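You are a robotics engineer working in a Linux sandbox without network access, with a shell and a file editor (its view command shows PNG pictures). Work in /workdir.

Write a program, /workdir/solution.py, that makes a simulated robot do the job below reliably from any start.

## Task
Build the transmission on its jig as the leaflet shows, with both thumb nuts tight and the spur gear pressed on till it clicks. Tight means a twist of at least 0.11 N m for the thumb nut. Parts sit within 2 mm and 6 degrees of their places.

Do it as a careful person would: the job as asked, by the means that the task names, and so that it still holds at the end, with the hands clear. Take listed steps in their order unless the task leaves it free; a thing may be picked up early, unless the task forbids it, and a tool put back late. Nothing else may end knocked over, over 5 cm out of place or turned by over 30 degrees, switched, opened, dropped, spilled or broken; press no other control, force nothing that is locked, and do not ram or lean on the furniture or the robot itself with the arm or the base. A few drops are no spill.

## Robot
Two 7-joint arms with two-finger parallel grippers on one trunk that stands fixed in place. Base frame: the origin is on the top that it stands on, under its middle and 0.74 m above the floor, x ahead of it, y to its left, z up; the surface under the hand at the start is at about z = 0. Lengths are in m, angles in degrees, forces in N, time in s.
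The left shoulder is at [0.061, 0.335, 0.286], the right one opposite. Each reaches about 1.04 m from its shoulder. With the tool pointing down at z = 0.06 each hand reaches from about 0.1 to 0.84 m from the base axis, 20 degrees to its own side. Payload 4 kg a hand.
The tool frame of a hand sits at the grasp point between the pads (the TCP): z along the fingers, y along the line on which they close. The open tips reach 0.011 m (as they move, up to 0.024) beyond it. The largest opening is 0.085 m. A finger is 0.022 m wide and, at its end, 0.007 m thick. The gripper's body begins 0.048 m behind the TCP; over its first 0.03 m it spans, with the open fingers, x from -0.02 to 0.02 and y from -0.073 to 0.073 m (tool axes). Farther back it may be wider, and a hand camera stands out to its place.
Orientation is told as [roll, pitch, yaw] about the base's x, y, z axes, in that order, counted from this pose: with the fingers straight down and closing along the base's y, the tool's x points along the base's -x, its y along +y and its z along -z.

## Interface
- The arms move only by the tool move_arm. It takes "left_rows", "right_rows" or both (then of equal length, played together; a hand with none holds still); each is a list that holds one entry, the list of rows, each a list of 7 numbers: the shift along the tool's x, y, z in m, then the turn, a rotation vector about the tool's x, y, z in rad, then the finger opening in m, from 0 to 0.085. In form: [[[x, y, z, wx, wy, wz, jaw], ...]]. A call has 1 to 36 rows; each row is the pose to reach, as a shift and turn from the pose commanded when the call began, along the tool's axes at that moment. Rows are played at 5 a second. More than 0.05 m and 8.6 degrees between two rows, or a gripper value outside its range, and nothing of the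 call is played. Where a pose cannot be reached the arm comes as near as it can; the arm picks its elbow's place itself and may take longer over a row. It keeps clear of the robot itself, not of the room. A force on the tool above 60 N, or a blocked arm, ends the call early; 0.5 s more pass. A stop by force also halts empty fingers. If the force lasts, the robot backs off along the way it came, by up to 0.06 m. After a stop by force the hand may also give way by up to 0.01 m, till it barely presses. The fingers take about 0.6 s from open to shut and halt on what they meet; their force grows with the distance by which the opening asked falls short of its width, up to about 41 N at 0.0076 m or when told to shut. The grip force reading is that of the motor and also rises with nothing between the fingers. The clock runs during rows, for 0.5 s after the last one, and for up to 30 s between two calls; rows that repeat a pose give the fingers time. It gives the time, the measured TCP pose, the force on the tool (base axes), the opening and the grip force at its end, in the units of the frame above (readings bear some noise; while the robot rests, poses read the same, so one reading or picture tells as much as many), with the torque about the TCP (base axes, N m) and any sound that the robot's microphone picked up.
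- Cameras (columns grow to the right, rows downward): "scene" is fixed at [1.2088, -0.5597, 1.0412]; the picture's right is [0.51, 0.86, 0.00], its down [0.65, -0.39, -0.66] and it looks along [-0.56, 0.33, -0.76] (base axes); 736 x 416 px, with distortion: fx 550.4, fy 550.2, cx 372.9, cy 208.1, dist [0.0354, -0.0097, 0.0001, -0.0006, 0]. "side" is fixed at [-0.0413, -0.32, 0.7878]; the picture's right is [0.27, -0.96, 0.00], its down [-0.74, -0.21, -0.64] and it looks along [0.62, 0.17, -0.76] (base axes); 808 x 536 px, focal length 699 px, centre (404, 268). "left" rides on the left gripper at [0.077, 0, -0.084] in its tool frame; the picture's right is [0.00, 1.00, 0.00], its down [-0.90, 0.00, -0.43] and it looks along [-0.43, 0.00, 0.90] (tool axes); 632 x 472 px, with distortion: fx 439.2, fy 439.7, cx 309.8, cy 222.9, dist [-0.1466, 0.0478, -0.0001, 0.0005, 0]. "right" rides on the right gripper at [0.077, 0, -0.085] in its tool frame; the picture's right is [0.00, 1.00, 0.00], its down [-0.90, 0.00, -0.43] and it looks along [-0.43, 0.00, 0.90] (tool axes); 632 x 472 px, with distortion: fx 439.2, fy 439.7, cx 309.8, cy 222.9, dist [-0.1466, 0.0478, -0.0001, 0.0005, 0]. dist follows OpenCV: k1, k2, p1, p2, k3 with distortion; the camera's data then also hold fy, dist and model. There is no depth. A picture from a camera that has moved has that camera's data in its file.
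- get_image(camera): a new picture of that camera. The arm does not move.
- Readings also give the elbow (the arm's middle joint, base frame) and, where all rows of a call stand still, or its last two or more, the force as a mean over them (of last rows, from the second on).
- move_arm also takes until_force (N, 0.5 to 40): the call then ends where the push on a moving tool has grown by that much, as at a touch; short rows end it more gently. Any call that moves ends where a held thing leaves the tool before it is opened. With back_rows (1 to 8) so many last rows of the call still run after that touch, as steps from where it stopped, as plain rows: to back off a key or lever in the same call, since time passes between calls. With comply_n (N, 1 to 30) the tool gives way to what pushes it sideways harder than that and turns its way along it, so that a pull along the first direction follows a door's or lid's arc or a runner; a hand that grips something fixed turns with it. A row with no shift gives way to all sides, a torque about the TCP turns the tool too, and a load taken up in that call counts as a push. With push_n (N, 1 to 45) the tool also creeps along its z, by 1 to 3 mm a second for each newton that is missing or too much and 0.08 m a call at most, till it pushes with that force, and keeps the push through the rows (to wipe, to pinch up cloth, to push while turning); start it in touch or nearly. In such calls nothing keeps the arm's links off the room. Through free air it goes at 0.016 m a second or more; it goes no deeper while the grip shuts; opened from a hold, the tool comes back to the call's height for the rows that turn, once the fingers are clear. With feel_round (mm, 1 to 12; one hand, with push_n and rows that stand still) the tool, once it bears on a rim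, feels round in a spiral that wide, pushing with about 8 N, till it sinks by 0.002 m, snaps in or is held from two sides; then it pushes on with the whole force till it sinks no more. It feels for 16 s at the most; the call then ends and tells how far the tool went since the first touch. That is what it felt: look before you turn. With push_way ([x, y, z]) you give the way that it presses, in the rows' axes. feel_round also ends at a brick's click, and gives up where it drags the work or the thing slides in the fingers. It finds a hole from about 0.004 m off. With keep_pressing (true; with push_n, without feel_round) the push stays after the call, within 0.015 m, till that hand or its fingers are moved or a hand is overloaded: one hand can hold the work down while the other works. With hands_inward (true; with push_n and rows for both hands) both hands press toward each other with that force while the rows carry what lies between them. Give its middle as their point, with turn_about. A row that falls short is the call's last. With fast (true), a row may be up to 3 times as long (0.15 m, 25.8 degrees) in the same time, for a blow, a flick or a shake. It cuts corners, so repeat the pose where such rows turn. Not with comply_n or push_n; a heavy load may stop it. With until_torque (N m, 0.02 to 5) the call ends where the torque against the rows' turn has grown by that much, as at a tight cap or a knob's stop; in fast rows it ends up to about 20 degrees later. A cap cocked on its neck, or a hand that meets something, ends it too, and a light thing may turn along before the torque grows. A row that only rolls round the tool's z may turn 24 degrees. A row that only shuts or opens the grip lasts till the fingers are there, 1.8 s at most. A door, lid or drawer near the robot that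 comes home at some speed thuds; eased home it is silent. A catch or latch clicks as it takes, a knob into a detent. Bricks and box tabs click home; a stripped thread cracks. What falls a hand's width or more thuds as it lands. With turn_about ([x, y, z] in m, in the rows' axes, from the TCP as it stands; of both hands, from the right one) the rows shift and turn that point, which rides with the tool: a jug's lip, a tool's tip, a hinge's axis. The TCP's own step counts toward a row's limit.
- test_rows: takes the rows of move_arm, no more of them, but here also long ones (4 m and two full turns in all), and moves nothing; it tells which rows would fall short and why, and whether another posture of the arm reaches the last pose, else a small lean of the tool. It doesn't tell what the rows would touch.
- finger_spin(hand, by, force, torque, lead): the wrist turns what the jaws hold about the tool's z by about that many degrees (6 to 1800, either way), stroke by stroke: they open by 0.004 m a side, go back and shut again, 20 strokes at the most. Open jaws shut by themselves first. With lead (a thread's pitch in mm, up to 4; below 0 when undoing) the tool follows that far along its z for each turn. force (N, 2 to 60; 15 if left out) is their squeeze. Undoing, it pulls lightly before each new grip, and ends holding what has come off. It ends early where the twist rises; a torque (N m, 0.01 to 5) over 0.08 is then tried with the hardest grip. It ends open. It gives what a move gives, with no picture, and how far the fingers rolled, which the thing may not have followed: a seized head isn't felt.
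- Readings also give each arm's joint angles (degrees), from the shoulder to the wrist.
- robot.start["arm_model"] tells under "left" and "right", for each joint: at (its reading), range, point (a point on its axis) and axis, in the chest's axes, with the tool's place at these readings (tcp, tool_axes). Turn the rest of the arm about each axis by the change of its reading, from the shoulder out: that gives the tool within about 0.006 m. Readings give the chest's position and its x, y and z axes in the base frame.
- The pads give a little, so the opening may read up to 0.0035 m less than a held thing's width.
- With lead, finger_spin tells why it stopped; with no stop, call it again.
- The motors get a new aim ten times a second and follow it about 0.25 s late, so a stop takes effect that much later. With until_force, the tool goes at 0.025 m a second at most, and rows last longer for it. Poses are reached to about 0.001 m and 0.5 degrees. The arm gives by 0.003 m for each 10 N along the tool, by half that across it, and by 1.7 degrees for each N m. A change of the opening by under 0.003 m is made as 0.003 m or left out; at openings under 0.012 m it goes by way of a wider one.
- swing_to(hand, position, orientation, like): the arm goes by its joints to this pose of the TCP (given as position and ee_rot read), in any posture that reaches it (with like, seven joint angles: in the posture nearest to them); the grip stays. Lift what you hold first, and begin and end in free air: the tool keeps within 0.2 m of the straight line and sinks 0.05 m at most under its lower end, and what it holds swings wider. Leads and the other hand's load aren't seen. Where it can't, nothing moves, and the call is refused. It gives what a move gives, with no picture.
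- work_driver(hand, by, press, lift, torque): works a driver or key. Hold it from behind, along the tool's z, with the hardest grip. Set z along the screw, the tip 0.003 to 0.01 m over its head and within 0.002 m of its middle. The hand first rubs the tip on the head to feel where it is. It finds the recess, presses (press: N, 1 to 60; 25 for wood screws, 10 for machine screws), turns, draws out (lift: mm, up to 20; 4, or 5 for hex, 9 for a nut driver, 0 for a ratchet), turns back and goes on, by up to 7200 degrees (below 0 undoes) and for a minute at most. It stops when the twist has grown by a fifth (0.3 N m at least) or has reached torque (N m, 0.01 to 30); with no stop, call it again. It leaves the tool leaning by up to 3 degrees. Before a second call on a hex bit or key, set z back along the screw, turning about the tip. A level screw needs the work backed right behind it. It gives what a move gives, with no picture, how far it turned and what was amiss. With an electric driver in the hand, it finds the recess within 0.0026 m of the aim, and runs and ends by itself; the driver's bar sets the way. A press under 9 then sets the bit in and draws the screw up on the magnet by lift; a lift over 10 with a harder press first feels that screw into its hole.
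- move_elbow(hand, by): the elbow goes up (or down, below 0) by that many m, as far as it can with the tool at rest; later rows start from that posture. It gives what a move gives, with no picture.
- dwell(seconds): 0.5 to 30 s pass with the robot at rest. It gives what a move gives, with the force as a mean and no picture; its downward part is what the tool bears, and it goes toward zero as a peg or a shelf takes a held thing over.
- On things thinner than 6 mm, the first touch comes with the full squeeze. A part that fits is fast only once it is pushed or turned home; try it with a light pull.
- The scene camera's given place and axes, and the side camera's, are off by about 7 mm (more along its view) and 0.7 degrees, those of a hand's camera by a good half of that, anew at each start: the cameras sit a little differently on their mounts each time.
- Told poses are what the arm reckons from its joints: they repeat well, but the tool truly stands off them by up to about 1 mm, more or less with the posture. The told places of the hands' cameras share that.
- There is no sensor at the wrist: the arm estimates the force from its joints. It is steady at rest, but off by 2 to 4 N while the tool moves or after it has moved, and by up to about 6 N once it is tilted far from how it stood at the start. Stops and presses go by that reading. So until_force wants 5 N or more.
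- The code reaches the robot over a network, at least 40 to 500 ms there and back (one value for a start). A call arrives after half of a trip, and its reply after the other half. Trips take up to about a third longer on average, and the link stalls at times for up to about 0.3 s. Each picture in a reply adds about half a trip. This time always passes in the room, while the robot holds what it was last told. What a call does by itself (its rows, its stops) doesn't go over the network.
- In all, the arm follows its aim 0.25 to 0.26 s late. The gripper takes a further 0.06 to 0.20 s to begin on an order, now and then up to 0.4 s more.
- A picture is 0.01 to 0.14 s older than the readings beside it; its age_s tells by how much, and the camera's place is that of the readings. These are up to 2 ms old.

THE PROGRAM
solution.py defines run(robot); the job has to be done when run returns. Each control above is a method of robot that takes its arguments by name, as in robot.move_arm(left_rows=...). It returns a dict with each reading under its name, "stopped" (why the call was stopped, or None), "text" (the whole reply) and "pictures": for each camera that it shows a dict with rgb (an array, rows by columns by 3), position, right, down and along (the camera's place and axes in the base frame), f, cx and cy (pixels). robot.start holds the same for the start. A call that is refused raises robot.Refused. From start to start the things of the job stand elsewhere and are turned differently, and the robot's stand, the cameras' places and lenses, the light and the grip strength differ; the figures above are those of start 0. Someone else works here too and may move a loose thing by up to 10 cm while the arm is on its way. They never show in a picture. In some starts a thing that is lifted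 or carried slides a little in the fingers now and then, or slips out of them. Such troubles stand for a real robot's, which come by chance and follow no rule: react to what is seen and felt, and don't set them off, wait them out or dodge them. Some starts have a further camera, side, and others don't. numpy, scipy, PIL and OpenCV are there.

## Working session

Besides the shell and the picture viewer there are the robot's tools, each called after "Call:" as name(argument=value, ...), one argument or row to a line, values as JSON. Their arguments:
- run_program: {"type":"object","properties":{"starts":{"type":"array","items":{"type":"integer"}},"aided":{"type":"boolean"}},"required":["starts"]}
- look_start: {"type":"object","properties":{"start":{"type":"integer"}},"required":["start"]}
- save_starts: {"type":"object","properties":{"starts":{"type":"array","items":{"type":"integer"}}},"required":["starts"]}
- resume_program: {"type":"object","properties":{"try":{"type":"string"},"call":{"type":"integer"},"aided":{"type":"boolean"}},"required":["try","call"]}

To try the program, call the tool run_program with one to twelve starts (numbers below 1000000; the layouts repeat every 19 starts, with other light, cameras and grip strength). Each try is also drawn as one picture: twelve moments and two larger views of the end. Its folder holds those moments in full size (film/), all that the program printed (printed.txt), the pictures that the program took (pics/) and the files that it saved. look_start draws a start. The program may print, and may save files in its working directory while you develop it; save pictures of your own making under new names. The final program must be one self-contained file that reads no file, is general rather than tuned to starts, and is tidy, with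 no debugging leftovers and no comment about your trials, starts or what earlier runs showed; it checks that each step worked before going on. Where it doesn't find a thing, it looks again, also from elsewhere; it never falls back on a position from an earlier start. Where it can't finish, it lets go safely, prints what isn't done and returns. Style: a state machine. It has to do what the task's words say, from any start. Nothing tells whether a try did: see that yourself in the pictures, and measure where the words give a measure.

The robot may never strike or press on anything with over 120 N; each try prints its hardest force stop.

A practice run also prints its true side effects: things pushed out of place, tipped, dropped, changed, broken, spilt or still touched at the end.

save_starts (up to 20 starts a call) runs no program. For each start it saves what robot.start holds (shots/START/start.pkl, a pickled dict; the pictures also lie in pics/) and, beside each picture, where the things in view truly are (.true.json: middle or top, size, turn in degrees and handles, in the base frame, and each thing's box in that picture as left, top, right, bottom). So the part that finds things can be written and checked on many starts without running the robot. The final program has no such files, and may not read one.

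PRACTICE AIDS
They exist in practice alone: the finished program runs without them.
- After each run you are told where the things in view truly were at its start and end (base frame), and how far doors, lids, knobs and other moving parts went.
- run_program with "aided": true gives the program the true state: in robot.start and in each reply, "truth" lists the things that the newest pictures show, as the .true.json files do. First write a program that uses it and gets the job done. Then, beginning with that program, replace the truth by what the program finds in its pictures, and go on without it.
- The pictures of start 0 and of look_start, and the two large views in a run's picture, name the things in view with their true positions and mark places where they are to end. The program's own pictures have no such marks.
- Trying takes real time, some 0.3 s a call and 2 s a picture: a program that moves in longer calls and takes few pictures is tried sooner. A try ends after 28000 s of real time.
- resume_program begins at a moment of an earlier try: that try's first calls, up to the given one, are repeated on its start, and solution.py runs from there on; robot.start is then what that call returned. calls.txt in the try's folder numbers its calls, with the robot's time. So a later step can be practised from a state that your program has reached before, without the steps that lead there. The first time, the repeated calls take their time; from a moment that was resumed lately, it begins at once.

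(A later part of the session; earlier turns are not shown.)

```bash
cd /workdir && ls runs/009_start9 runs/008_start7 | head -40; grep -n -i "spin" runs/009_start9/calls.txt | cut -c1-260 | head; cut -c1-420 runs/009_start9/printed.txt | tail -40; cat starts.txt | cut -c1-330
```

```text
runs/008_start7:
a.pkl
b.pkl
c.pkl
calls.txt
film
film.png
pics
printed.txt
solution.py

runs/009_start9:
calls.txt
film
film.png
pics
printed.txt
solution.py
b1 push 44.2 [ 1.4 -2.  10.9] [0.5151, -0.0704, 0.0615] [-0.1, 0.0, 0.3] [-7.0, -3.4, 22.4] 0.0 0.0 115 []
  truth [([0.514, -0.07, 0.033], 0, -45.0), ([0.293, 0.091, 0.004], 0, -16.0)]
SHORT ['time_s: 63.8', "right joints allow a turn about the tool's z of: [360.0, -70.0]", "stopped in row 1 (right hand): the force on the tool changed by as much as was asked; the commanded pose now lies on the row's line, as far along as the tool got"]
diff down 63.8 [0. 0. 0.] [0.5152, -0.0701, 0.0818] [-0.1, 0.1, -0.3] [-1.8, 1.2, 1.7] -0.18 0.0111 117 ['stopped in row 1 (right hand): the force on the tool changed']
  truth [([0.515, -0.07, 0.05], 0, 0.0)]
SHORT ['time_s: 70.2', 'right hand out of reach, approached as far as the arm can: row 3 (row 3: the arm would meet the other arm; short by 0.033 m and 0.0 degrees)', "right joints allow a turn about the tool's z of: [0.0, -70.0]"]
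SHORT ['time_s: 71.2', 'right hand out of reach, approached as far as the arm can: row 1 (row 1: the arm would meet the other arm; short by 0.024 m and 0.0 degrees)', "right joints allow a turn about the tool's z of: [0.0, -70.0]"]
SHORT ['time_s: 74.2', 'right hand out of reach, approached as far as the arm can: row 1 (row 1: the arm would meet the other arm; short by 0.038 m and 0.0 degrees)', "right joints allow a turn about the tool's z of: [0.0, -70.0]"]
SHORT ['time_s: 78.8', "right joints allow a turn about the tool's z of: [360.0, -70.0]", "stopped in row 1 (right hand): the force on the tool changed by as much as was asked; the commanded pose now lies on the row's line, as far along as the tool got"]
b2 down 78.8 [0. 0. 0.] [0.5142, -0.0695, 0.1034] [0.1, 0.2, -0.1] [-0.4, -0.1, 0.2] -0.07 0.0 118 ['stopped in row 1 (right hand): the force on the tool changed']
  truth [([0.514, -0.07, 0.033], 0, -45.0), ([0.293, 0.091, 0.004], 0, -16.0)]
b2 push 80.3 [0.1 0.1 2.5] [0.5143, -0.0694, 0.1034] [0.1, 0.2, -0.1] [-0.9, -0.6, 3.8] -0.1 0.0 118 []
b2 push 81.3 [0.8 0.3 4.7] [0.515, -0.0692, 0.1031] [0.1, 0.1, -0.1] [-2.1, -1.6, 9.2] -0.09 0.0 118 []
b2 push 82.3 [0.8 0.3 7.2] [0.515, -0.0692, 0.1031] [0.2, 0.1, -0.1] [-2.9, -1.5, 12.6] -0.13 0.0 118 []
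b2 push 83.3 [1.1 0.4 9.6] [0.5153, -0.0691, 0.103] [0.2, 0.0, -0.1] [-3.8, -2.3, 17.8] -0.09 0.0 118 []
b2 push 84.3 [ 1.4  0.7 12.2] [0.5156, -0.0688, 0.1031] [0.2, 0.0, -0.1] [-4.6, -2.8, 21.5] -0.09 0.0 118 []
b2 push 85.3 [ 1.5  0.9 14.7] [0.5157, -0.0686, 0.1031] [0.1, -0.2, -0.1] [-5.0, -4.2, 26.8] -0.13 0.0 118 []
b2 push 86.3 [ 1.4  0.8 17.2] [0.5156, -0.0687, 0.1031] [0.2, -0.2, -0.1] [-5.6, -4.1, 29.8] -0.11 0.0 118 []
b2 push 87.3 [ 1.8  1.1 19.7] [0.516, -0.0684, 0.1031] [0.1, -0.3, -0.1] [-6.8, -5.1, 35.2] -0.06 0.0 118 []
SHORT ['time_s: 89.7', "right joints allow a turn about the tool's z of: [360.0, -70.0]"]
SHORT ['time_s: 90.7', "right joints allow a turn about the tool's z of: [360.0, -70.0]"]
  truth [([0.514, -0.07, 0.033], 0, -45.0), ([0.293, 0.091, 0.004], 0, -16.0)]
SHORT ['time_s: 103.7', "right joints allow a turn about the tool's z of: [360.0, -40.0]", "stopped in row 1 (right hand): the force on the tool changed by as much as was asked; the commanded pose now lies on the row's line, as far along as the tool got"]
n down 103.7 [0. 0. 0.] [0.5435, -0.1081, 0.0901] [0.0, 0.3, 20.1] [-2.1, 0.3, 1.9] -0.1 0.0189 141 ['stopped in row 1 (right hand): the force on the tool changed']
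  truth [([0.589, 0.0, 0.007], 0, 156.0), ([0.544, -0.108, 0.069], 0, 53.0)]
stroke 109.0 [ 0.7 -0.4 -0.7] [0.5442, -0.1085, 0.0894] [0.2, 0.1, 93.0] [-2.3, -2.6, -0.5] -0.14 0.0189 -74 []
back 114.4 [ 1.5 -0.3 -0.8] [0.545, -0.1084, 0.0893] [0.2, 0.1, 20.1] [0.8, 0.3, -0.7] -0.07 0.0273 137 []
  truth [([0.589, 0.0, 0.007], 0, 156.0), ([0.544, -0.108, 0.069], 0, 128.0)]
stroke 120.3 [ 0.9  0.6 -2.1] [0.5444, -0.1075, 0.088] [0.4, 0.2, 92.9] [-3.0, -0.2, -0.3] -0.06 0.0183 -70 []
back 126.7 [ 1.1 -0.1 -2.2] [0.5446, -0.1082, 0.0879] [0.0, 0.2, 20.1] [0.5, 0.0, -0.8] 0.02 0.0267 133 []
  truth [([0.589, 0.0, 0.007], 0, 156.0), ([0.544, -0.108, 0.068], 0, -162.0)]
stroke 132.7 [ 0.7  0.7 -3.3] [0.5442, -0.1074, 0.0868] [0.4, 0.2, 92.8] [-3.2, -0.6, 0.2] -0.15 0.0189 -70 []
back 138.6 [ 1.5 -0.6 -3.9] [0.545, -0.1087, 0.0862] [0.1, 0.1, 19.9] [0.3, -0.5, -0.7] -0.11 0.0273 133 []
  truth [([0.589, 0.0, 0.007], 0, 156.0), ([0.544, -0.108, 0.067], 0, -88.0)]
stroke 142.5 [ 1.1 -0.2 -3.7] [0.5446, -0.1083, 0.0864] [-0.2, 0.2, -73.4] [0.0, -0.3, -0.4] 0.02 0.0183 78 ['stopped in row 7 (right hand): the torque grew by the amount']
back 146.9 [ 1.  -0.8 -4. ] [0.5445, -0.1089, 0.0861] [0.4, 0.1, 71.6] [0.1, 0.0, 0.7] -0.06 0.0267 176 ['right hand out of reach, approached as far as the arm can: r']
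  truth [([0.589, 0.0, 0.007], 0, 156.0), ([0.544, -0.108, 0.067], 0, 180.0)]
stroke 153.3 [ 1.3 -0.3 -4.7] [0.5448, -0.1084, 0.0854] [-0.3, -0.5, 144.4] [-1.1, 1.1, -0.3] -0.13 0.0183 -24 []
back 159.4 [ 1.1 -0.2 -4.5] [0.5446, -0.1083, 0.0856] [0.2, -0.3, 71.2] [0.5, 1.3, 0.5] -0.11 0.0267 175 []
  truth [([0.589, 0.0, 0.007], 0, 156.0), ([0.544, -0.108, 0.067], 0, -109.0)]
== 0 [0.4422, 0.1273, 0.309] [0.4649, -0.2814, 0.2987] [0.0, 0.0, 0.0] [0.1, -0.1, -0.1] [('scene', (416, 736), 550), ('right', (472, 632), 439), ('left', (472, 632), 439), ('side', (536, 808), 699)] [0.0001, -0.0002, 0.2859] [ 1.2088 -0.5597  1.0412]
    differential gear [0.257, -0.115, 0.025] [0.051, 0.051, 0.058] 147.0 41 [-0.016, 0.066] True
    idler gear [0.556, -0.009, 0.02] [0.029, 0.029, 0.04] 81.0 0 [0.0, 0.04] True
    top shaft [0.456, -0.184, 0.03] [0.019, 0.019, 0.059] 122.0 0 [0.0, 0.059] True
    large ball bearing [0.394, -0.229, 0.004] [0.028, 0.028, 0.008] -127.0 0 [0.0, 0.008] True
    large ball bearing [0.502, 0.031, 0.004] [0.028, 0.028, 0.008] -173.0 0 [0.0, 0.008] True
    gear cover [0.683, -0.243, 0.01] [0.116, 0.093, 0.019] -118.0 0 [0.0, 0.019] True
    thumb nut [0.536, -0.234, 0.007] [0.019, 0.019, 0.013] -145.0 0 [0.0, 0.013] True
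    thumb nut [0.569, 0.051, 0.007] [0.019, 0.019, 0.013] -69.0 0 [0.0, 0.013] True
    spur gear [0.755, -0.041, 0.008] [0.054, 0.054, 0.015] -138.0 0 [0.0, 0.015] True
    leaflet [0.561, 0.236, 0.133] [0.42, 0.193, 0.265] -6.0 0 [0.0, 0.265] True
    gear block [0.341, -0.025, 0.011] [0.17, 0.064, 0.022] 25.0 0 [0.0, 0.022] True
== 1 [0.4433, 0.1222, 0.3224] [0.4291, -0.1661, 0.304] [0.0, -0.1, 0.0] [-0.1, -0.1, -0.1] [('scene', (416, 736), 550), ('right', (472, 632), 439), ('left', (472, 632), 439), ('side', (536, 808), 735)] [-0.0001, 0.0001, 0.2858] [ 1.379  -0.416   1.0034]
    differential gear [0.437, -0.116, 0.029] [0.051, 0.051, 0.058] -24.0 0 [0.0, 0.058] True
    idler gear [0.369, -0.206, 0.02] [0.029, 0.029, 0.04] -132.0 0 [0.0, 0.04] True
    top shaft [0.447, 0.038, 0.03] [0.019, 0.019, 0.059] -103.0 0 [0.0, 0.059] True
    large ball bearing [0.732, -0.114, 0.004] [0.028, 0.028, 0.008] -68.0 0 [0.0, 0.008] True
    large ball bearing [0.393, 0.065, 0.004] [0.028, 0.028, 0.008] 151.0 0 [0.0, 0.008] True
    gear cover [0.527, -0.237, 0.01] [0.116, 0.093, 0.019] -29.0 0 [0.0, 0.019] True
    thumb nut [0.615, 0.025, 0.007] [0.019, 0.019, 0.013] -145.0 0 [0.0, 0.013] True
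    thumb nut [0.514, 0.03, 0.007] [0.019, 0.019, 0.013] 144.0 0 [0.0, 0.013] True
    spur gear [0.821, -0.161, 0.008] [0.054, 0.054, 0.015] -8.0 0 [0.0, 0.015] True
    leaflet [0.451, 0.217, 0.133] [0.42, 0.193, 0.265] 5.0 0 [0.0, 0.265] True
    gear block [0.35, -0.025, 0.011] [0.17, 0.064, 0.022] 0.0 0 [0.0, 0.022] True
== 2 [0.3621, 0.1009, 0.3717] [0.4663, -0.2793, 0.3502] [0.0, 0.0, -0.3] [0.0, 0.0, -0.1] [('scene', (416, 736), 542), ('right', (472, 632), 439), ('left', (472, 632), 439), ('side', (536, 808), 736)] [-0.0002, 0.0001, 0.2858] [-0.1655 -0.3792  0.6238]
    differential gear [0.337, -0.13, 0.029] [0.051, 0.051, 0.058] 31.0 0 [0.0, 0.058] True
    idler gear [0.438, -0.184, 0.02] [0.029, 0.029, 0.04] -161.0 0 [0.0, 0.04] True
    top shaft [0.242, -0.079, 0.03] [0.019, 0.019, 0.059] -154.0 0 [0.0, 0.059] True
    large ball bearing [0.501, 0.038, 0.004] [0.028, 0.028, 0.008] 102.0 0 [0.0, 0.008] True
    large ball bearing [0.554, 0.083, 0.004] [0.028, 0.028, 0.008] -79.0 0 [0.0, 0.008] True
    gear cover [0.772, -0.148, 0.01] [0.116, 0.093, 0.019] -41.0 0 [0.0, 0.019] True
    thumb nut [0.582, -0.197, 0.007] [0.019, 0.019, 0.013] 18.0 0 [0.0, 0.013] True
    thumb nut [0.651, -0.057, 0.007] [0.019, 0.019, 0.013] 130.0 0 [0.0, 0.013] True
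    spur gear [0.856, 0.092, 0.008] [0.054, 0.054, 0.015] -45.0 0 [0.0, 0.015] True
    leaflet [0.573, 0.232, 0.133] [0.42, 0.193, 0.265] -1.0 0 [0.0, 0.265] True
    gear block [0.35, -0.025, 0.011] [0.17, 0.064, 0.022] 0.0 0 [0.0, 0.022] True
== 3 [0.3553, 0.1231, 0.3725] [0.4832, -0.2494, 0.3255] [0.0, 0.0, 0.0] [0.0, -0.1, -0.1] [('scene', (416, 736), 391), ('right', (472, 632), 439), ('left', (472, 632), 439), ('side', (536, 808), 649)] [0.0001, -0.0001, 0.2861] [ 1.1461 -0.3355  0.7885]
    differential gear [0.306, -0.108, 0.029] [0.051, 0.051, 0.058] -79.0 0 [0.0, 0.058] True
    idler gear [0.47, -0.18, 0.02] [0.029, 0.029, 0.04] -110.0 0 [0.0, 0.04] True
    top shaft [0.705, -0.053, 0.03] [0.019, 0.019, 0.059] -78.0 0 [0.0, 0.059] True
    large ball bearing [0.402, 0.124, 0.004] [0.028, 0.028, 0.008] -30.0 0 [0.0, 0.008] True
    large ball bearing [0.553, 0.047, 0.004] [0.028, 0.028, 0.008] 72.0 0 [0.0, 0.008] True
    gear cover [0.671, -0.247, 0.01] [0.116, 0.093, 0.019] -55.0 0 [0.0, 0.019] True
    thumb nut [0.617, -0.144, 0.007] [0.019, 0.019, 0.013] -142.0 0 [0.0, 0.013] True
    thumb nut [0.72, -0.081, 0.007] [0.019, 0.019, 0.013] 92.0 0 [0.0, 0.013] True
    spur gear [0.889, -0.079, 0.008] [0.054, 0.054, 0.015] -157.0 0 [0.0, 0.015] True
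    gear block [0.4, -0.025, 0.011] [0.17, 0.064, 0.022] 0.0 0 [0.0, 0.022] True
    leaflet [0.668, 0.187, 0.133] [0.42, 0.193, 0.265] -2.0 0 [0.0, 0.265] True
== 4 [0.4357, 0.1459, 0.3022] [0.4026, -0.2222, 0.368] [0.0, 0.0, 0.0] [0.0, 0.0, 0.0] [('scene', (416, 736), 550), ('right', (472, 632), 439), ('left', (472, 632), 439), ('side', (536, 808), 675)] [-0.0, -0.0001, 0.2857] [ 1.4313 -0.6822  0.8246]
    differential gear [0.358, 0.019, 0.025] [0.051, 0.051, 0.058] 108.0 41 [-0.016, 0.066] True
    idler gear [0.624, 0.047, 0.02] [0.029, 0.029, 0.04] 15.0 0 [0.0, 0.04] True
    top shaft [0.442, -0.128, 0.03] [0.019, 0.019, 0.059] -6.0 0 [0.0, 0.059] True
    large ball bearing [0.264, -0.216, 0.004] [0.028, 0.028, 0.008] -25.0 0 [0.0, 0.008] True
    large ball bearing [0.325, -0.19, 0.004] [0.028, 0.028, 0.008] 77.0 0 [0.0, 0.008] True
    gear cover [0.701, -0.058, 0.01] [0.116, 0.093, 0.019] 87.0 0 [0.0, 0.019] True
    thumb nut [0.568, 0.031, 0.007] [0.019, 0.019, 0.013] 66.0 0 [0.0, 0.013] True
    thumb nut [0.608, -0.19, 0.007] [0.019, 0.019, 0.013] -129.0 0 [0.0, 0.013] True
    spur gear [0.813, 0.133, 0.008] [0.054, 0.054, 0.015] 3.0 0 [0.0, 0.015] True
    leaflet [0.496, 0.231, 0.133] [0.42, 0.193, 0.265] -2.0 0 [0.0, 0.265] True
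    gear block [0.296, -0.052, 0.011] [0.17, 0.064, 0.022] 2.0 0 [0.0, 0.022] True
== 5 [0.3626, 0.0979, 0.3681] [0.4755, -0.2639, 0.2713] [-0.1, 0.0, -0.1] [0.0, -0.1, -0.1] [('scene', (416, 736), 550), ('right', (472, 632), 439), ('left', (472, 632), 439), ('side', (536, 808), 622)] [0.0001, -0.0, 0.2857] [ 1.1781 -0.5561  1.1564]
    differential gear [0.173, -0.061, 0.029] [0.051, 0.051, 0.058] 76.0 0 [0.0, 0.058] True
    idler gear [0.243, 0.047, 0.02] [0.029, 0.029, 0.04] -56.0 0 [0.0, 0.04] True
    top shaft [0.712, 0.03, 0.03] [0.019, 0.019, 0.059] -175.0 0 [0.0, 0.059] True
    large ball bearing [0.613, 0.029, 0.004] [0.028, 0.028, 0.008] 96.0 0 [0.0, 0.008] True
    large ball bearing [0.589, -0.17, 0.004] [0.028, 0.028, 0.008] 29.0 0 [0.0, 0.008] True
    gear cover [0.792, -0.06, 0.01] [0.116, 0.093, 0.019] -176.0 0 [0.0, 0.019] True
    thumb nut [0.68, -0.16, 0.007] [0.019, 0.019, 0.013] -160.0 0 [0.0, 0.013] True
    thumb nut [0.679, -0.041, 0.007] [0.019, 0.019, 0.013] 12.0 0 [0.0, 0.013] True
    spur gear [0.862, 0.044, 0.008] [0.054, 0.054, 0.015] 66.0 0 [0.0, 0.015] True
    leaflet [0.533, 0.217, 0.133] [0.42, 0.193, 0.265] -5.0 0 [0.0, 0.265] True
    gear block [0.35, -0.025, 0.011] [0.17, 0.064, 0.022] 0.0 0 [0.0, 0.022] True
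== 6 [0.4452, 0.1145, 0.3079] [0.4494, -0.3055, 0.3024] [0.0, 0.0, 0.0] [0.0, -0.1, 0.0] [('scene', (416, 736), 452), ('right', (472, 632), 439), ('left', (472, 632), 439), ('side', (536, 808), 736)] [0.0002, 0.0, 0.2857] [ 1.2296 -0.3101  0.6904]
    differential gear [0.222, -0.018, 0.025] [0.051, 0.051, 0.058] 88.0 41 [-0.02, 0.069] True
    idler gear [0.417, -0.298, 0.02] [0.029, 0.029, 0.04] -49.0 0 [0.0, 0.04] True
    top shaft [0.709, 0.007, 0.03] [0.019, 0.019, 0.059] -19.0 0 [0.0, 0.059] True
    large ball bearing [0.299, -0.209, 0.004] [0.028, 0.028, 0.008] 111.0 0 [0.0, 0.008] True
    large ball bearing [0.66, -0.05, 0.004] [0.028, 0.028, 0.008] 179.0 0 [0.0, 0.008] True
    gear cover [0.746, -0.196, 0.01] [0.116, 0.093, 0.019] -13.0 0 [0.0, 0.019] True
    thumb nut [0.444, -0.267, 0.007] [0.019, 0.019, 0.013] 116.0 0 [0.0, 0.013] True
    thumb nut [0.563, 0.059, 0.007] [0.019, 0.019, 0.013] -124.0 0 [0.0, 0.013] True
    spur gear [0.854, 0.015, 0.008] [0.054, 0.054, 0.015] 109.0 0 [0.0, 0.015] True
    leaflet [0.564, 0.236, 0.133] [0.42, 0.193, 0.265] 13.0 0 [0.0, 0.265] True
    gear block [0.318, 0.031, 0.011] [0.17, 0.064, 0.022] -4.0 0 [0.0, 0.022] True
== 7 [0.3664, 0.0849, 0.3711] [0.3821, -0.2578, 0.3542] [0.0, 0.0, 0.0] [0.0, -0.1, -0.2] [('scene', (416, 736), 550), ('right', (472, 632), 439), ('left', (472, 632), 439), ('side', (536, 808), 636)] [-0.0001, 0.0, 0.286] [ 1.2214 -0.7642  0.9524]
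    differential gear [0.307, -0.197, 0.029] [0.051, 0.051, 0.058] 105.0 0 [0.0, 0.058] True
    idler gear [0.379, -0.138, 0.02] [0.029, 0.029, 0.04] -45.0 0 [0.0, 0.04] True
    top shaft [0.303, -0.108, 0.03] [0.019, 0.019, 0.059] 2.0 0 [0.0, 0.059] True
    large ball bearing [0.628, -0.18, 0.004] [0.028, 0.028, 0.008] -125.0 0 [0.0, 0.008] True
    large ball bearing [0.685, -0.054, 0.004] [0.028, 0.028, 0.008] -60.0 0 [0.0, 0.008] True
    gear cover [0.762, -0.224, 0.01] [0.116, 0.093, 0.019] -10.0 0 [0.0, 0.019] True
    thumb nut [0.467, 0.017, 0.007] [0.019, 0.019, 0.013] -97.0 0 [0.0, 0.013] True
    thumb nut [0.4, -0.111, 0.007] [0.019, 0.019, 0.013] -163.0 0 [0.0, 0.013] True
    spur gear [0.501, -0.208, 0.008] [0.054, 0.054, 0.015] 23.0 0 [0.0, 0.015] True
    gear block [0.35, -0.025, 0.011] [0.17, 0.064, 0.022] 0.0 0 [0.0, 0.022] True
    leaflet [0.59, 0.192, 0.133] [0.42, 0.193, 0.265] -2.0 0 [0.0, 0.265] True
== 8 [0.4497, 0.0959, 0.2724] [0.4827, -0.2503, 0.2765] [0.1, -0.3, -0.2] [0.0, -0.1, 0.1] [('scene', (416, 736), 550), ('right', (472, 632), 439), ('left', (472, 632), 439), ('side', (536, 808), 594)] [0.0002, 0.0, 0.2858] [ 1.0963 -0.6323  0.6896]
    differential gear [0.406, -0.167, 0.029] [0.051, 0.051, 0.058] -1.0 0 [0.0, 0.058] True
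    idler gear [0.288, 0.023, 0.015] [0.029, 0.029, 0.04] 57.0 49 [-0.013, 0.043] True
    top shaft [0.391, -0.086, 0.03] [0.019, 0.019, 0.059] -159.0 0 [0.0, 0.059] True
    large ball bearing [0.393, -0.263, 0.004] [0.028, 0.028, 0.008] -173.0 0 [0.0, 0.008] True
    large ball bearing [0.336, -0.216, 0.004] [0.028, 0.028, 0.008] -113.0 0 [0.0, 0.008] True
    gear cover [0.567, -0.238, 0.01] [0.116, 0.093, 0.019] -174.0 0 [0.0, 0.019] True
    thumb nut [0.4, 0.083, 0.007] [0.019, 0.019, 0.013] 151.0 0 [0.0, 0.013] True
    thumb nut [0.485, 0.033, 0.007] [0.019, 0.019, 0.013] -147.0 0 [0.0, 0.013] True
    spur gear [0.869, -0.032, 0.008] [0.054, 0.054, 0.015] -2.0 0 [0.0, 0.015] True
    leaflet [0.535, 0.226, 0.133] [0.42, 0.193, 0.265] -3.0 0 [0.0, 0.265] True
    gear block [0.35, -0.025, 0.011] [0.17, 0.064, 0.022] 0.0 0 [0.0, 0.022] True
== 9 [0.4509, 0.0905, 0.3075] [0.4671, -0.278, 0.3288] [0.0, 0.0, 0.0] [0.0, -0.1, -0.1] [('scene', (416, 736), 550), ('right', (472, 632), 439), ('left', (472, 632), 439), ('side', (536, 808), 721)] [-0.0, -0.0001, 0.2858] [ 1.4645 -0.5275  1.0253]
    differential gear [0.4, -0.271, 0.029] [0.051, 0.051, 0.058] 0.0 0 [0.0, 0.058] True
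    idler gear [0.263, -0.157, 0.02] [0.029, 0.029, 0.04] -99.0 0 [0.0, 0.04] True
    top shaft [0.516, -0.168, 0.03] [0.019, 0.019, 0.059] 109.0 0 [0.0, 0.059] True
    large ball bearing [0.578, -0.189, 0.004] [0.028, 0.028, 0.008] -34.0 0 [0.0, 0.008] True
    large ball bearing [0.293, 0.091, 0.004] [0.028, 0.028, 0.008] -16.0 0 [0.0, 0.008] True
    gear cover [0.695, -0.178, 0.01] [0.116, 0.093, 0.019] 152.0 0 [0.0, 0.019] True
    thumb nut [0.589, 0.0, 0.007] [0.019, 0.019, 0.013] 156.0 0 [0.0, 0.013] True
    thumb nut [0.485, -0.151, 0.007] [0.019, 0.019, 0.013] 32.0 0 [0.0, 0.013] True
    spur gear [0.869, -0.047, 0.008] [0.054, 0.054, 0.015] -180.0 0 [0.0, 0.015] True
    leaflet [0.646, 0.183, 0.133] [0.42, 0.193, 0.265] 3.0 0 [0.0, 0.265] True
    gear block [0.35, -0.025, 0.011] [0.17, 0.064, 0.022] 0.0 0 [0.0, 0.022] True
== 10 [0.4503, 0.0947, 0.2855] [0.3748, -0.2661, 0.3567] [0.0, 0.0, 0.0] [0.0, 0.0, 0.0] [('scene', (416, 736), 550), ('right', (472, 632), 439), ('left', (472, 632), 439), ('side', (536, 808), 650)] [-0.0002, -0.0002, 0.2859] [ 1.6314 -0.4308  0.8228]
    differential gear [0.496, -0.213, 0.029] [0.051, 0.051, 0.058] 36.0 0 [0.0, 0.058] True
    idler gear [0.485, 0.039, 0.02] [0.029, 0.029, 0.04] 27.0 0 [0.0, 0.04] True
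    top shaft [0.519, -0.139, 0.03] [0.019, 0.019, 0.059] -24.0 0 [0.0, 0.059] True
    large ball bearing [0.216, -0.007, 0.004] [0.028, 0.028, 0.008] -176.0 0 [0.0, 0.008] True
    large ball bearing [0.348, -0.132, 0.004] [0.028, 0.028, 0.008] -77.0 0 [0.0, 0.008] True
    gear cover [0.892, -0.103, 0.01] [0.116, 0.093, 0.019] -34.0 0 [0.0, 0.019] True
    thumb nut [0.674, 0.068, 0.007] [0.019, 0.019, 0.013] -108.0 0 [0.0, 0.013] True
    thumb nut [0.741, 0.068, 0.007] [0.019, 0.019, 0.013] -22.0 0 [0.0, 0.013] True
    spur gear [0.718, -0.071, 0.008] [0.054, 0.054, 0.015] -47.0 0 [0.0, 0.015] True
    leaflet [0.59, 0.234, 0.133] [0.42, 0.193, 0.265] 0.0 0 [0.0, 0.265] True
    gear block [0.35, -0.025, 0.011] [0.17, 0.064, 0.022] 0.0 0 [0.0, 0.022] True
== 11 [0.3685, 0.0765, 0.3426] [0.4349, -0.3265, 0.3137] [0.0, 0.0, 0.0] [0.1, 0.0, -0.1] [('scene', (416, 736), 502), ('right', (472, 632), 439), ('left', (472, 632), 439), ('side', (536, 808), 736)] [-0.0002, -0.0001, 0.2859] [ 1.073  -0.4076  0.7662]
    differential gear [0.205, -0.218, 0.029] [0.051, 0.051, 0.058] -97.0 0 [0.0, 0.058] True
    idler gear [0.323, -0.172, 0.02] [0.029, 0.029, 0.04] -68.0 0 [0.0, 0.04] True
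    top shaft [0.487, 0.059, 0.03] [0.019, 0.019, 0.059] 60.0 0 [0.0, 0.059] True
    large ball bearing [0.306, -0.114, 0.004] [0.028, 0.028, 0.008] 61.0 0 [0.0, 0.008] True
    large ball bearing [0.404, -0.192, 0.004] [0.028, 0.028, 0.008] 71.0 0 [0.0, 0.008] True
    gear cover [0.682, -0.025, 0.01] [0.116, 0.093, 0.019] 31.0 0 [0.0, 0.019] True
    thumb nut [0.404, -0.117, 0.007] [0.019, 0.019, 0.013] -22.0 0 [0.0, 0.013] True
    thumb nut [0.799, 0.002, 0.007] [0.019, 0.019, 0.013] -128.0 0 [0.0, 0.013] True
    spur gear [0.531, -0.199, 0.008] [0.054, 0.054, 0.015] 50.0 0 [0.0, 0.015] True
    leaflet [0.518, 0.198, 0.133] [0.42, 0.193, 0.265] 3.0 0 [0.0, 0.265] True
    gear block [0.3, -0.025, 0.011] [0.17, 0.064, 0.022] 0.0 0 [0.0, 0.022] True
== 12 [0.4244, 0.1769, 0.304] [0.4945, -0.2258, 0.2728] [0.0, 0.0, 0.0] [0.0, -0.1, -0.1] [('scene', (416, 736), 498), ('right', (472, 632), 439), ('left', (472, 632), 439), ('side', (536, 808), 736)] [-0.0, 0.0001, 0.2859] [-0.0872 -0.3576  0.6645]
    differential gear [0.239, -0.093, 0.029] [0.051, 0.051, 0.058] 6.0 0 [0.0, 0.058] True
    idler gear [0.361, -0.098, 0.02] [0.029, 0.029, 0.04] -75.0 0 [0.0, 0.04] True
    top shaft [0.32, 0.047, 0.03] [0.019, 0.019, 0.059] -55.0 0 [0.0, 0.059] True
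    large ball bearing [0.549, -0.179, 0.004] [0.028, 0.028, 0.008] 173.0 0 [0.0, 0.008] True
    large ball bearing [0.553, 0.047, 0.004] [0.028, 0.028, 0.008] 97.0 0 [0.0, 0.008] True
    gear cover [0.705, -0.162, 0.01] [0.116, 0.093, 0.019] -89.0 0 [0.0, 0.019] True
    thumb nut [0.409, 0.075, 0.007] [0.019, 0.019, 0.013] 92.0 0 [0.0, 0.013] True
    thumb nut [0.782, 0.041, 0.007] [0.019, 0.019, 0.013] -102.0 0 [0.0, 0.013] True
    spur gear [0.705, 0.02, 0.008] [0.054, 0.054, 0.015] -151.0 0 [0.0, 0.015] True
    leaflet [0.471, 0.217, 0.133] [0.42, 0.193, 0.265] 6.0 0 [0.0, 0.265] True
    gear block [0.365, -0.003, 0.011] [0.17, 0.064, 0.022] -7.0 0 [0.0, 0.022] True
== 13 [0.4456, 0.1138, 0.2781] [0.4905, -0.2339, 0.2687] [0.0, 0.0, 0.0] [0.0, -0.1, -0.1] [('scene', (416, 736), 512), ('right', (472, 632), 439), ('left', (472, 632), 439), ('side', (536, 808), 736)] [-0.0001, -0.0, 0.2859] [ 1.2114 -0.4119  0.7049]
    differential gear [0.38, -0.116, 0.029] [0.051, 0.051, 0.058] 85.0 0 [0.0, 0.058] True
    idler gear [0.481, -0.193, 0.02] [0.029, 0.029, 0.04] -40.0 0 [0.0, 0.04] True
    top shaft [0.623, 0.017, 0.03] [0.019, 0.019, 0.059] -154.0 0 [0.0, 0.059] True
    large ball bearing [0.487, 0.003, 0.004] [0.028, 0.028, 0.008] 137.0 0 [0.0, 0.008] True
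    large ball bearing [0.453, -0.115, 0.004] [0.028, 0.028, 0.008] 33.0 0 [0.0, 0.008] True
    gear cover [0.779, -0.12, 0.01] [0.116, 0.093, 0.019] -116.0 0 [0.0, 0.019] True
    thumb nut [0.657, -0.185, 0.007] [0.019, 0.019, 0.013] -1.0 0 [0.0, 0.013] True
    thumb nut [0.394, 0.087, 0.007] [0.019, 0.019, 0.013] 18.0 0 [0.0, 0.013] True
    spur gear [0.706, 0.01, 0.008] [0.054, 0.054, 0.015] 85.0 0 [0.0, 0.015] True
    leaflet [0.673, 0.203, 0.133] [0.42, 0.193, 0.265] 9.0 0 [0.0, 0.265] True
    gear block [0.35, -0.025, 0.011] [0.17, 0.064, 0.022] 0.0 0 [0.0, 0.022] True
== 14 [0.4336, 0.1517, 0.3402] [0.4572, -0.2945, 0.3416] [-0.2, 0.0, 0.0] [0.0, -0.1, -0.1] [('scene', (416, 736), 547), ('right', (472, 632), 439), ('left', (472, 632), 439), ('side', (536, 808), 587)] [-0.0, -0.0001, 0.2857] [ 1.2239 -0.4447  1.0876]
    differential gear [0.188, 0.001, 0.029] [0.051, 0.051, 0.058] -9.0 0 [0.0, 0.058] True
    idler gear [0.293, -0.164, 0.02] [0.029, 0.029, 0.04] 27.0 0 [0.0, 0.04] True
    top shaft [0.528, -0.021, 0.038] [0.019, 0.019, 0.059] -41.0 0 [0.008, 0.067] True
    large ball bearing [0.397, 0.048, 0.004] [0.028, 0.028, 0.008] 16.0 0 [0.0, 0.008] True
    large ball bearing [0.456, -0.149, 0.004] [0.028, 0.028, 0.008] -132.0 0 [0.0, 0.008] True
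    gear cover [0.663, -0.234, 0.01] [0.116, 0.093, 0.019] -50.0 0 [0.0, 0.019] True
    thumb nut [0.556, 0.043, 0.007] [0.019, 0.019, 0.013] -165.0 0 [0.0, 0.013] True
    thumb nut [0.81, -0.02, 0.007] [0.019, 0.019, 0.013] 138.0 0 [0.0, 0.013] True
    spur gear [0.798, -0.207, 0.008] [0.054, 0.054, 0.015] -80.0 0 [0.0, 0.015] True
    leaflet [0.61, 0.221, 0.133] [0.42, 0.193, 0.265] 6.0 0 [0.0, 0.265] True
    gear block [0.35, -0.025, 0.011] [0.17, 0.064, 0.022] 0.0 0 [0.0, 0.022] True
== 15 [0.4305, 0.1632, 0.3419] [0.4717, -0.2701, 0.2713] [-0.1, 0.0, 0.2] [0.0, -0.1, 0.0] [('scene', (416, 736), 550), ('right', (472, 632), 439), ('left', (472, 632), 439), ('side', (536, 808), 665)] [0.0, 0.0, 0.2859] [ 0.0836 -0.3315  0.8392]
    differential gear [0.494, -0.241, 0.029] [0.051, 0.051, 0.058] 61.0 0 [0.0, 0.058] True
    idler gear [0.54, 0.05, 0.02] [0.029, 0.029, 0.04] -71.0 0 [0.0, 0.04] True
    top shaft [0.45, 0.025, 0.03] [0.019, 0.019, 0.059] -5.0 0 [0.0, 0.059] True
    large ball bearing [0.593, 0.019, 0.004] [0.028, 0.028, 0.008] 153.0 0 [0.0, 0.008] True
    large ball bearing [0.522, 0.044, 0.004] [0.028, 0.028, 0.008] 11.0 0 [0.0, 0.008] True
    gear cover [0.68, -0.205, 0.01] [0.116, 0.093, 0.019] 121.0 0 [0.0, 0.019] True
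    thumb nut [0.408, 0.053, 0.007] [0.019, 0.019, 0.013] 54.0 0 [0.0, 0.013] True
    thumb nut [0.755, -0.015, 0.007] [0.019, 0.019, 0.013] 15.0 0 [0.0, 0.013] True
    spur gear [0.766, 0.062, 0.008] [0.054, 0.054, 0.015] 71.0 0 [0.0, 0.015] True
    leaflet [0.497, 0.195, 0.133] [0.42, 0.193, 0.265] 4.0 0 [0.0, 0.265] True
    gear block [0.3, -0.025, 0.011] [0.17, 0.064, 0.022] 0.0 0 [0.0, 0.022] True
== 16 [0.4449, 0.1143, 0.3046] [0.4556, -0.2961, 0.2658] [-0.3, 0.2, 0.1] [0.0, 0.0, 0.0] [('scene', (416, 736), 463), ('right', (472, 632), 439), ('left', (472, 632), 439), ('side', (536, 808), 736)] [-0.0001, -0.0001, 0.2857] [ 1.2126 -0.355   0.738 ]
    differential gear [0.409, -0.2, 0.029] [0.051, 0.051, 0.058] 177.0 0 [0.0, 0.058] True
    idler gear [0.281, -0.089, 0.02] [0.029, 0.029, 0.04] 154.0 0 [0.0, 0.04] True
    top shaft [0.545, -0.186, 0.03] [0.019, 0.019, 0.059] 126.0 0 [0.0, 0.059] True
    large ball bearing [0.508, 0.047, 0.004] [0.028, 0.028, 0.008] 44.0 0 [0.0, 0.008] True
    large ball bearing [0.412, -0.099, 0.004] [0.028, 0.028, 0.008] -154.0 0 [0.0, 0.008] True
    gear cover [0.719, -0.094, 0.01] [0.116, 0.093, 0.019] -15.0 0 [0.0, 0.019] True
    thumb nut [0.433, 0.052, 0.007] [0.019, 0.019, 0.013] 2.0 0 [0.0, 0.013] True
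    thumb nut [0.56, 0.049, 0.007] [0.019, 0.019, 0.013] -20.0 0 [0.0, 0.013] True
    spur gear [0.906, -0.03, 0.008] [0.054, 0.054, 0.015] -155.0 0 [0.0, 0.015] True
    leaflet [0.565, 0.203, 0.133] [0.42, 0.193, 0.265] 4.0 0 [0.0, 0.265] True
    gear block [0.35, -0.025, 0.011] [0.17, 0.064, 0.022] 0.0 0 [0.0, 0.022] True
== 17 [0.445, 0.1155, 0.2818] [0.3763, -0.2651, 0.35] [0.0, 0.0, 0.0] [0.2, 0.0, 0.0] [('scene', (416, 736), 544), ('right', (472, 632), 439), ('left', (472, 632), 439), ('side', (536, 808), 736)] [-0.0001, -0.0001, 0.2858] [-0.0731 -0.2939  0.8107]
    differential gear [0.213, 0.018, 0.029] [0.051, 0.051, 0.058] -25.0 0 [0.0, 0.058] True
    idler gear [0.519, -0.15, 0.015] [0.029, 0.029, 0.04] 163.0 49 [-0.013, 0.043] True
    top shaft [0.432, -0.167, 0.03] [0.019, 0.019, 0.059] 153.0 0 [0.0, 0.059] True
    large ball bearing [0.408, -0.107, 0.004] [0.028, 0.028, 0.008] -42.0 0 [0.0, 0.008] True
    large ball bearing [0.403, -0.216, 0.004] [0.028, 0.028, 0.008] -101.0 0 [0.0, 0.008] True
    gear cover [0.75, -0.096, 0.01] [0.116, 0.093, 0.019] -130.0 0 [0.0, 0.019] True
    thumb nut [0.523, -0.181, 0.007] [0.019, 0.019, 0.013] -2.0 0 [0.0, 0.013] True
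    thumb nut [0.758, 0.046, 0.007] [0.019, 0.019, 0.013] -70.0 0 [0.0, 0.013] True
    spur gear [0.664, 0.061, 0.008] [0.054, 0.054, 0.015] -22.0 0 [0.0, 0.015] True
    leaflet [0.463, 0.227, 0.133] [0.42, 0.193, 0.265] -4.0 0 [0.0, 0.265] True
    gear block [0.35, -0.025, 0.011] [0.17, 0.064, 0.022] 0.0 0 [0.0, 0.022] True
== 18 [0.5381, 0.075, 0.3045] [0.4723, -0.2689, 0.2767] [0.0, 0.0, 0.0] [0.0, 0.0, -0.1] [('scene', (416, 736), 505), ('right', (472, 632), 439), ('left', (472, 632), 439), ('side', (536, 808), 726)] [0.0001, -0.0001, 0.2856] [-0.1371 -0.3824  0.6974]
    differential gear [0.396, -0.2, 0.029] [0.051, 0.051, 0.058] -115.0 0 [0.0, 0.058] True
    idler gear [0.509, 0.019, 0.02] [0.029, 0.029, 0.04] 3.0 0 [0.0, 0.04] True
    top shaft [0.574, 0.033, 0.03] [0.019, 0.019, 0.059] -30.0 0 [0.0, 0.059] True
    large ball bearing [0.223, 0.024, 0.004] [0.028, 0.028, 0.008] -62.0 0 [0.0, 0.008] True
    large ball bearing [0.324, -0.123, 0.004] [0.028, 0.028, 0.008] -132.0 0 [0.0, 0.008] True
    gear cover [0.713, -0.037, 0.01] [0.116, 0.093, 0.019] 14.0 0 [0.0, 0.019] True
    thumb nut [0.883, -0.056, 0.007] [0.019, 0.019, 0.013] 111.0 0 [0.0, 0.013] True
    thumb nut [0.609, -0.261, 0.007] [0.019, 0.019, 0.013] 81.0 0 [0.0, 0.013] True
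    spur gear [0.754, -0.174, 0.008] [0.054, 0.054, 0.015] 154.0 0 [0.0, 0.015] True
    leaflet [0.57, 0.202, 0.133] [0.42, 0.193, 0.265] -12.0 0 [0.0, 0.265] True
    gear block [0.35, -0.025, 0.011] [0.17, 0.064, 0.022] 0.0 0 [0.0, 0.022] True
```

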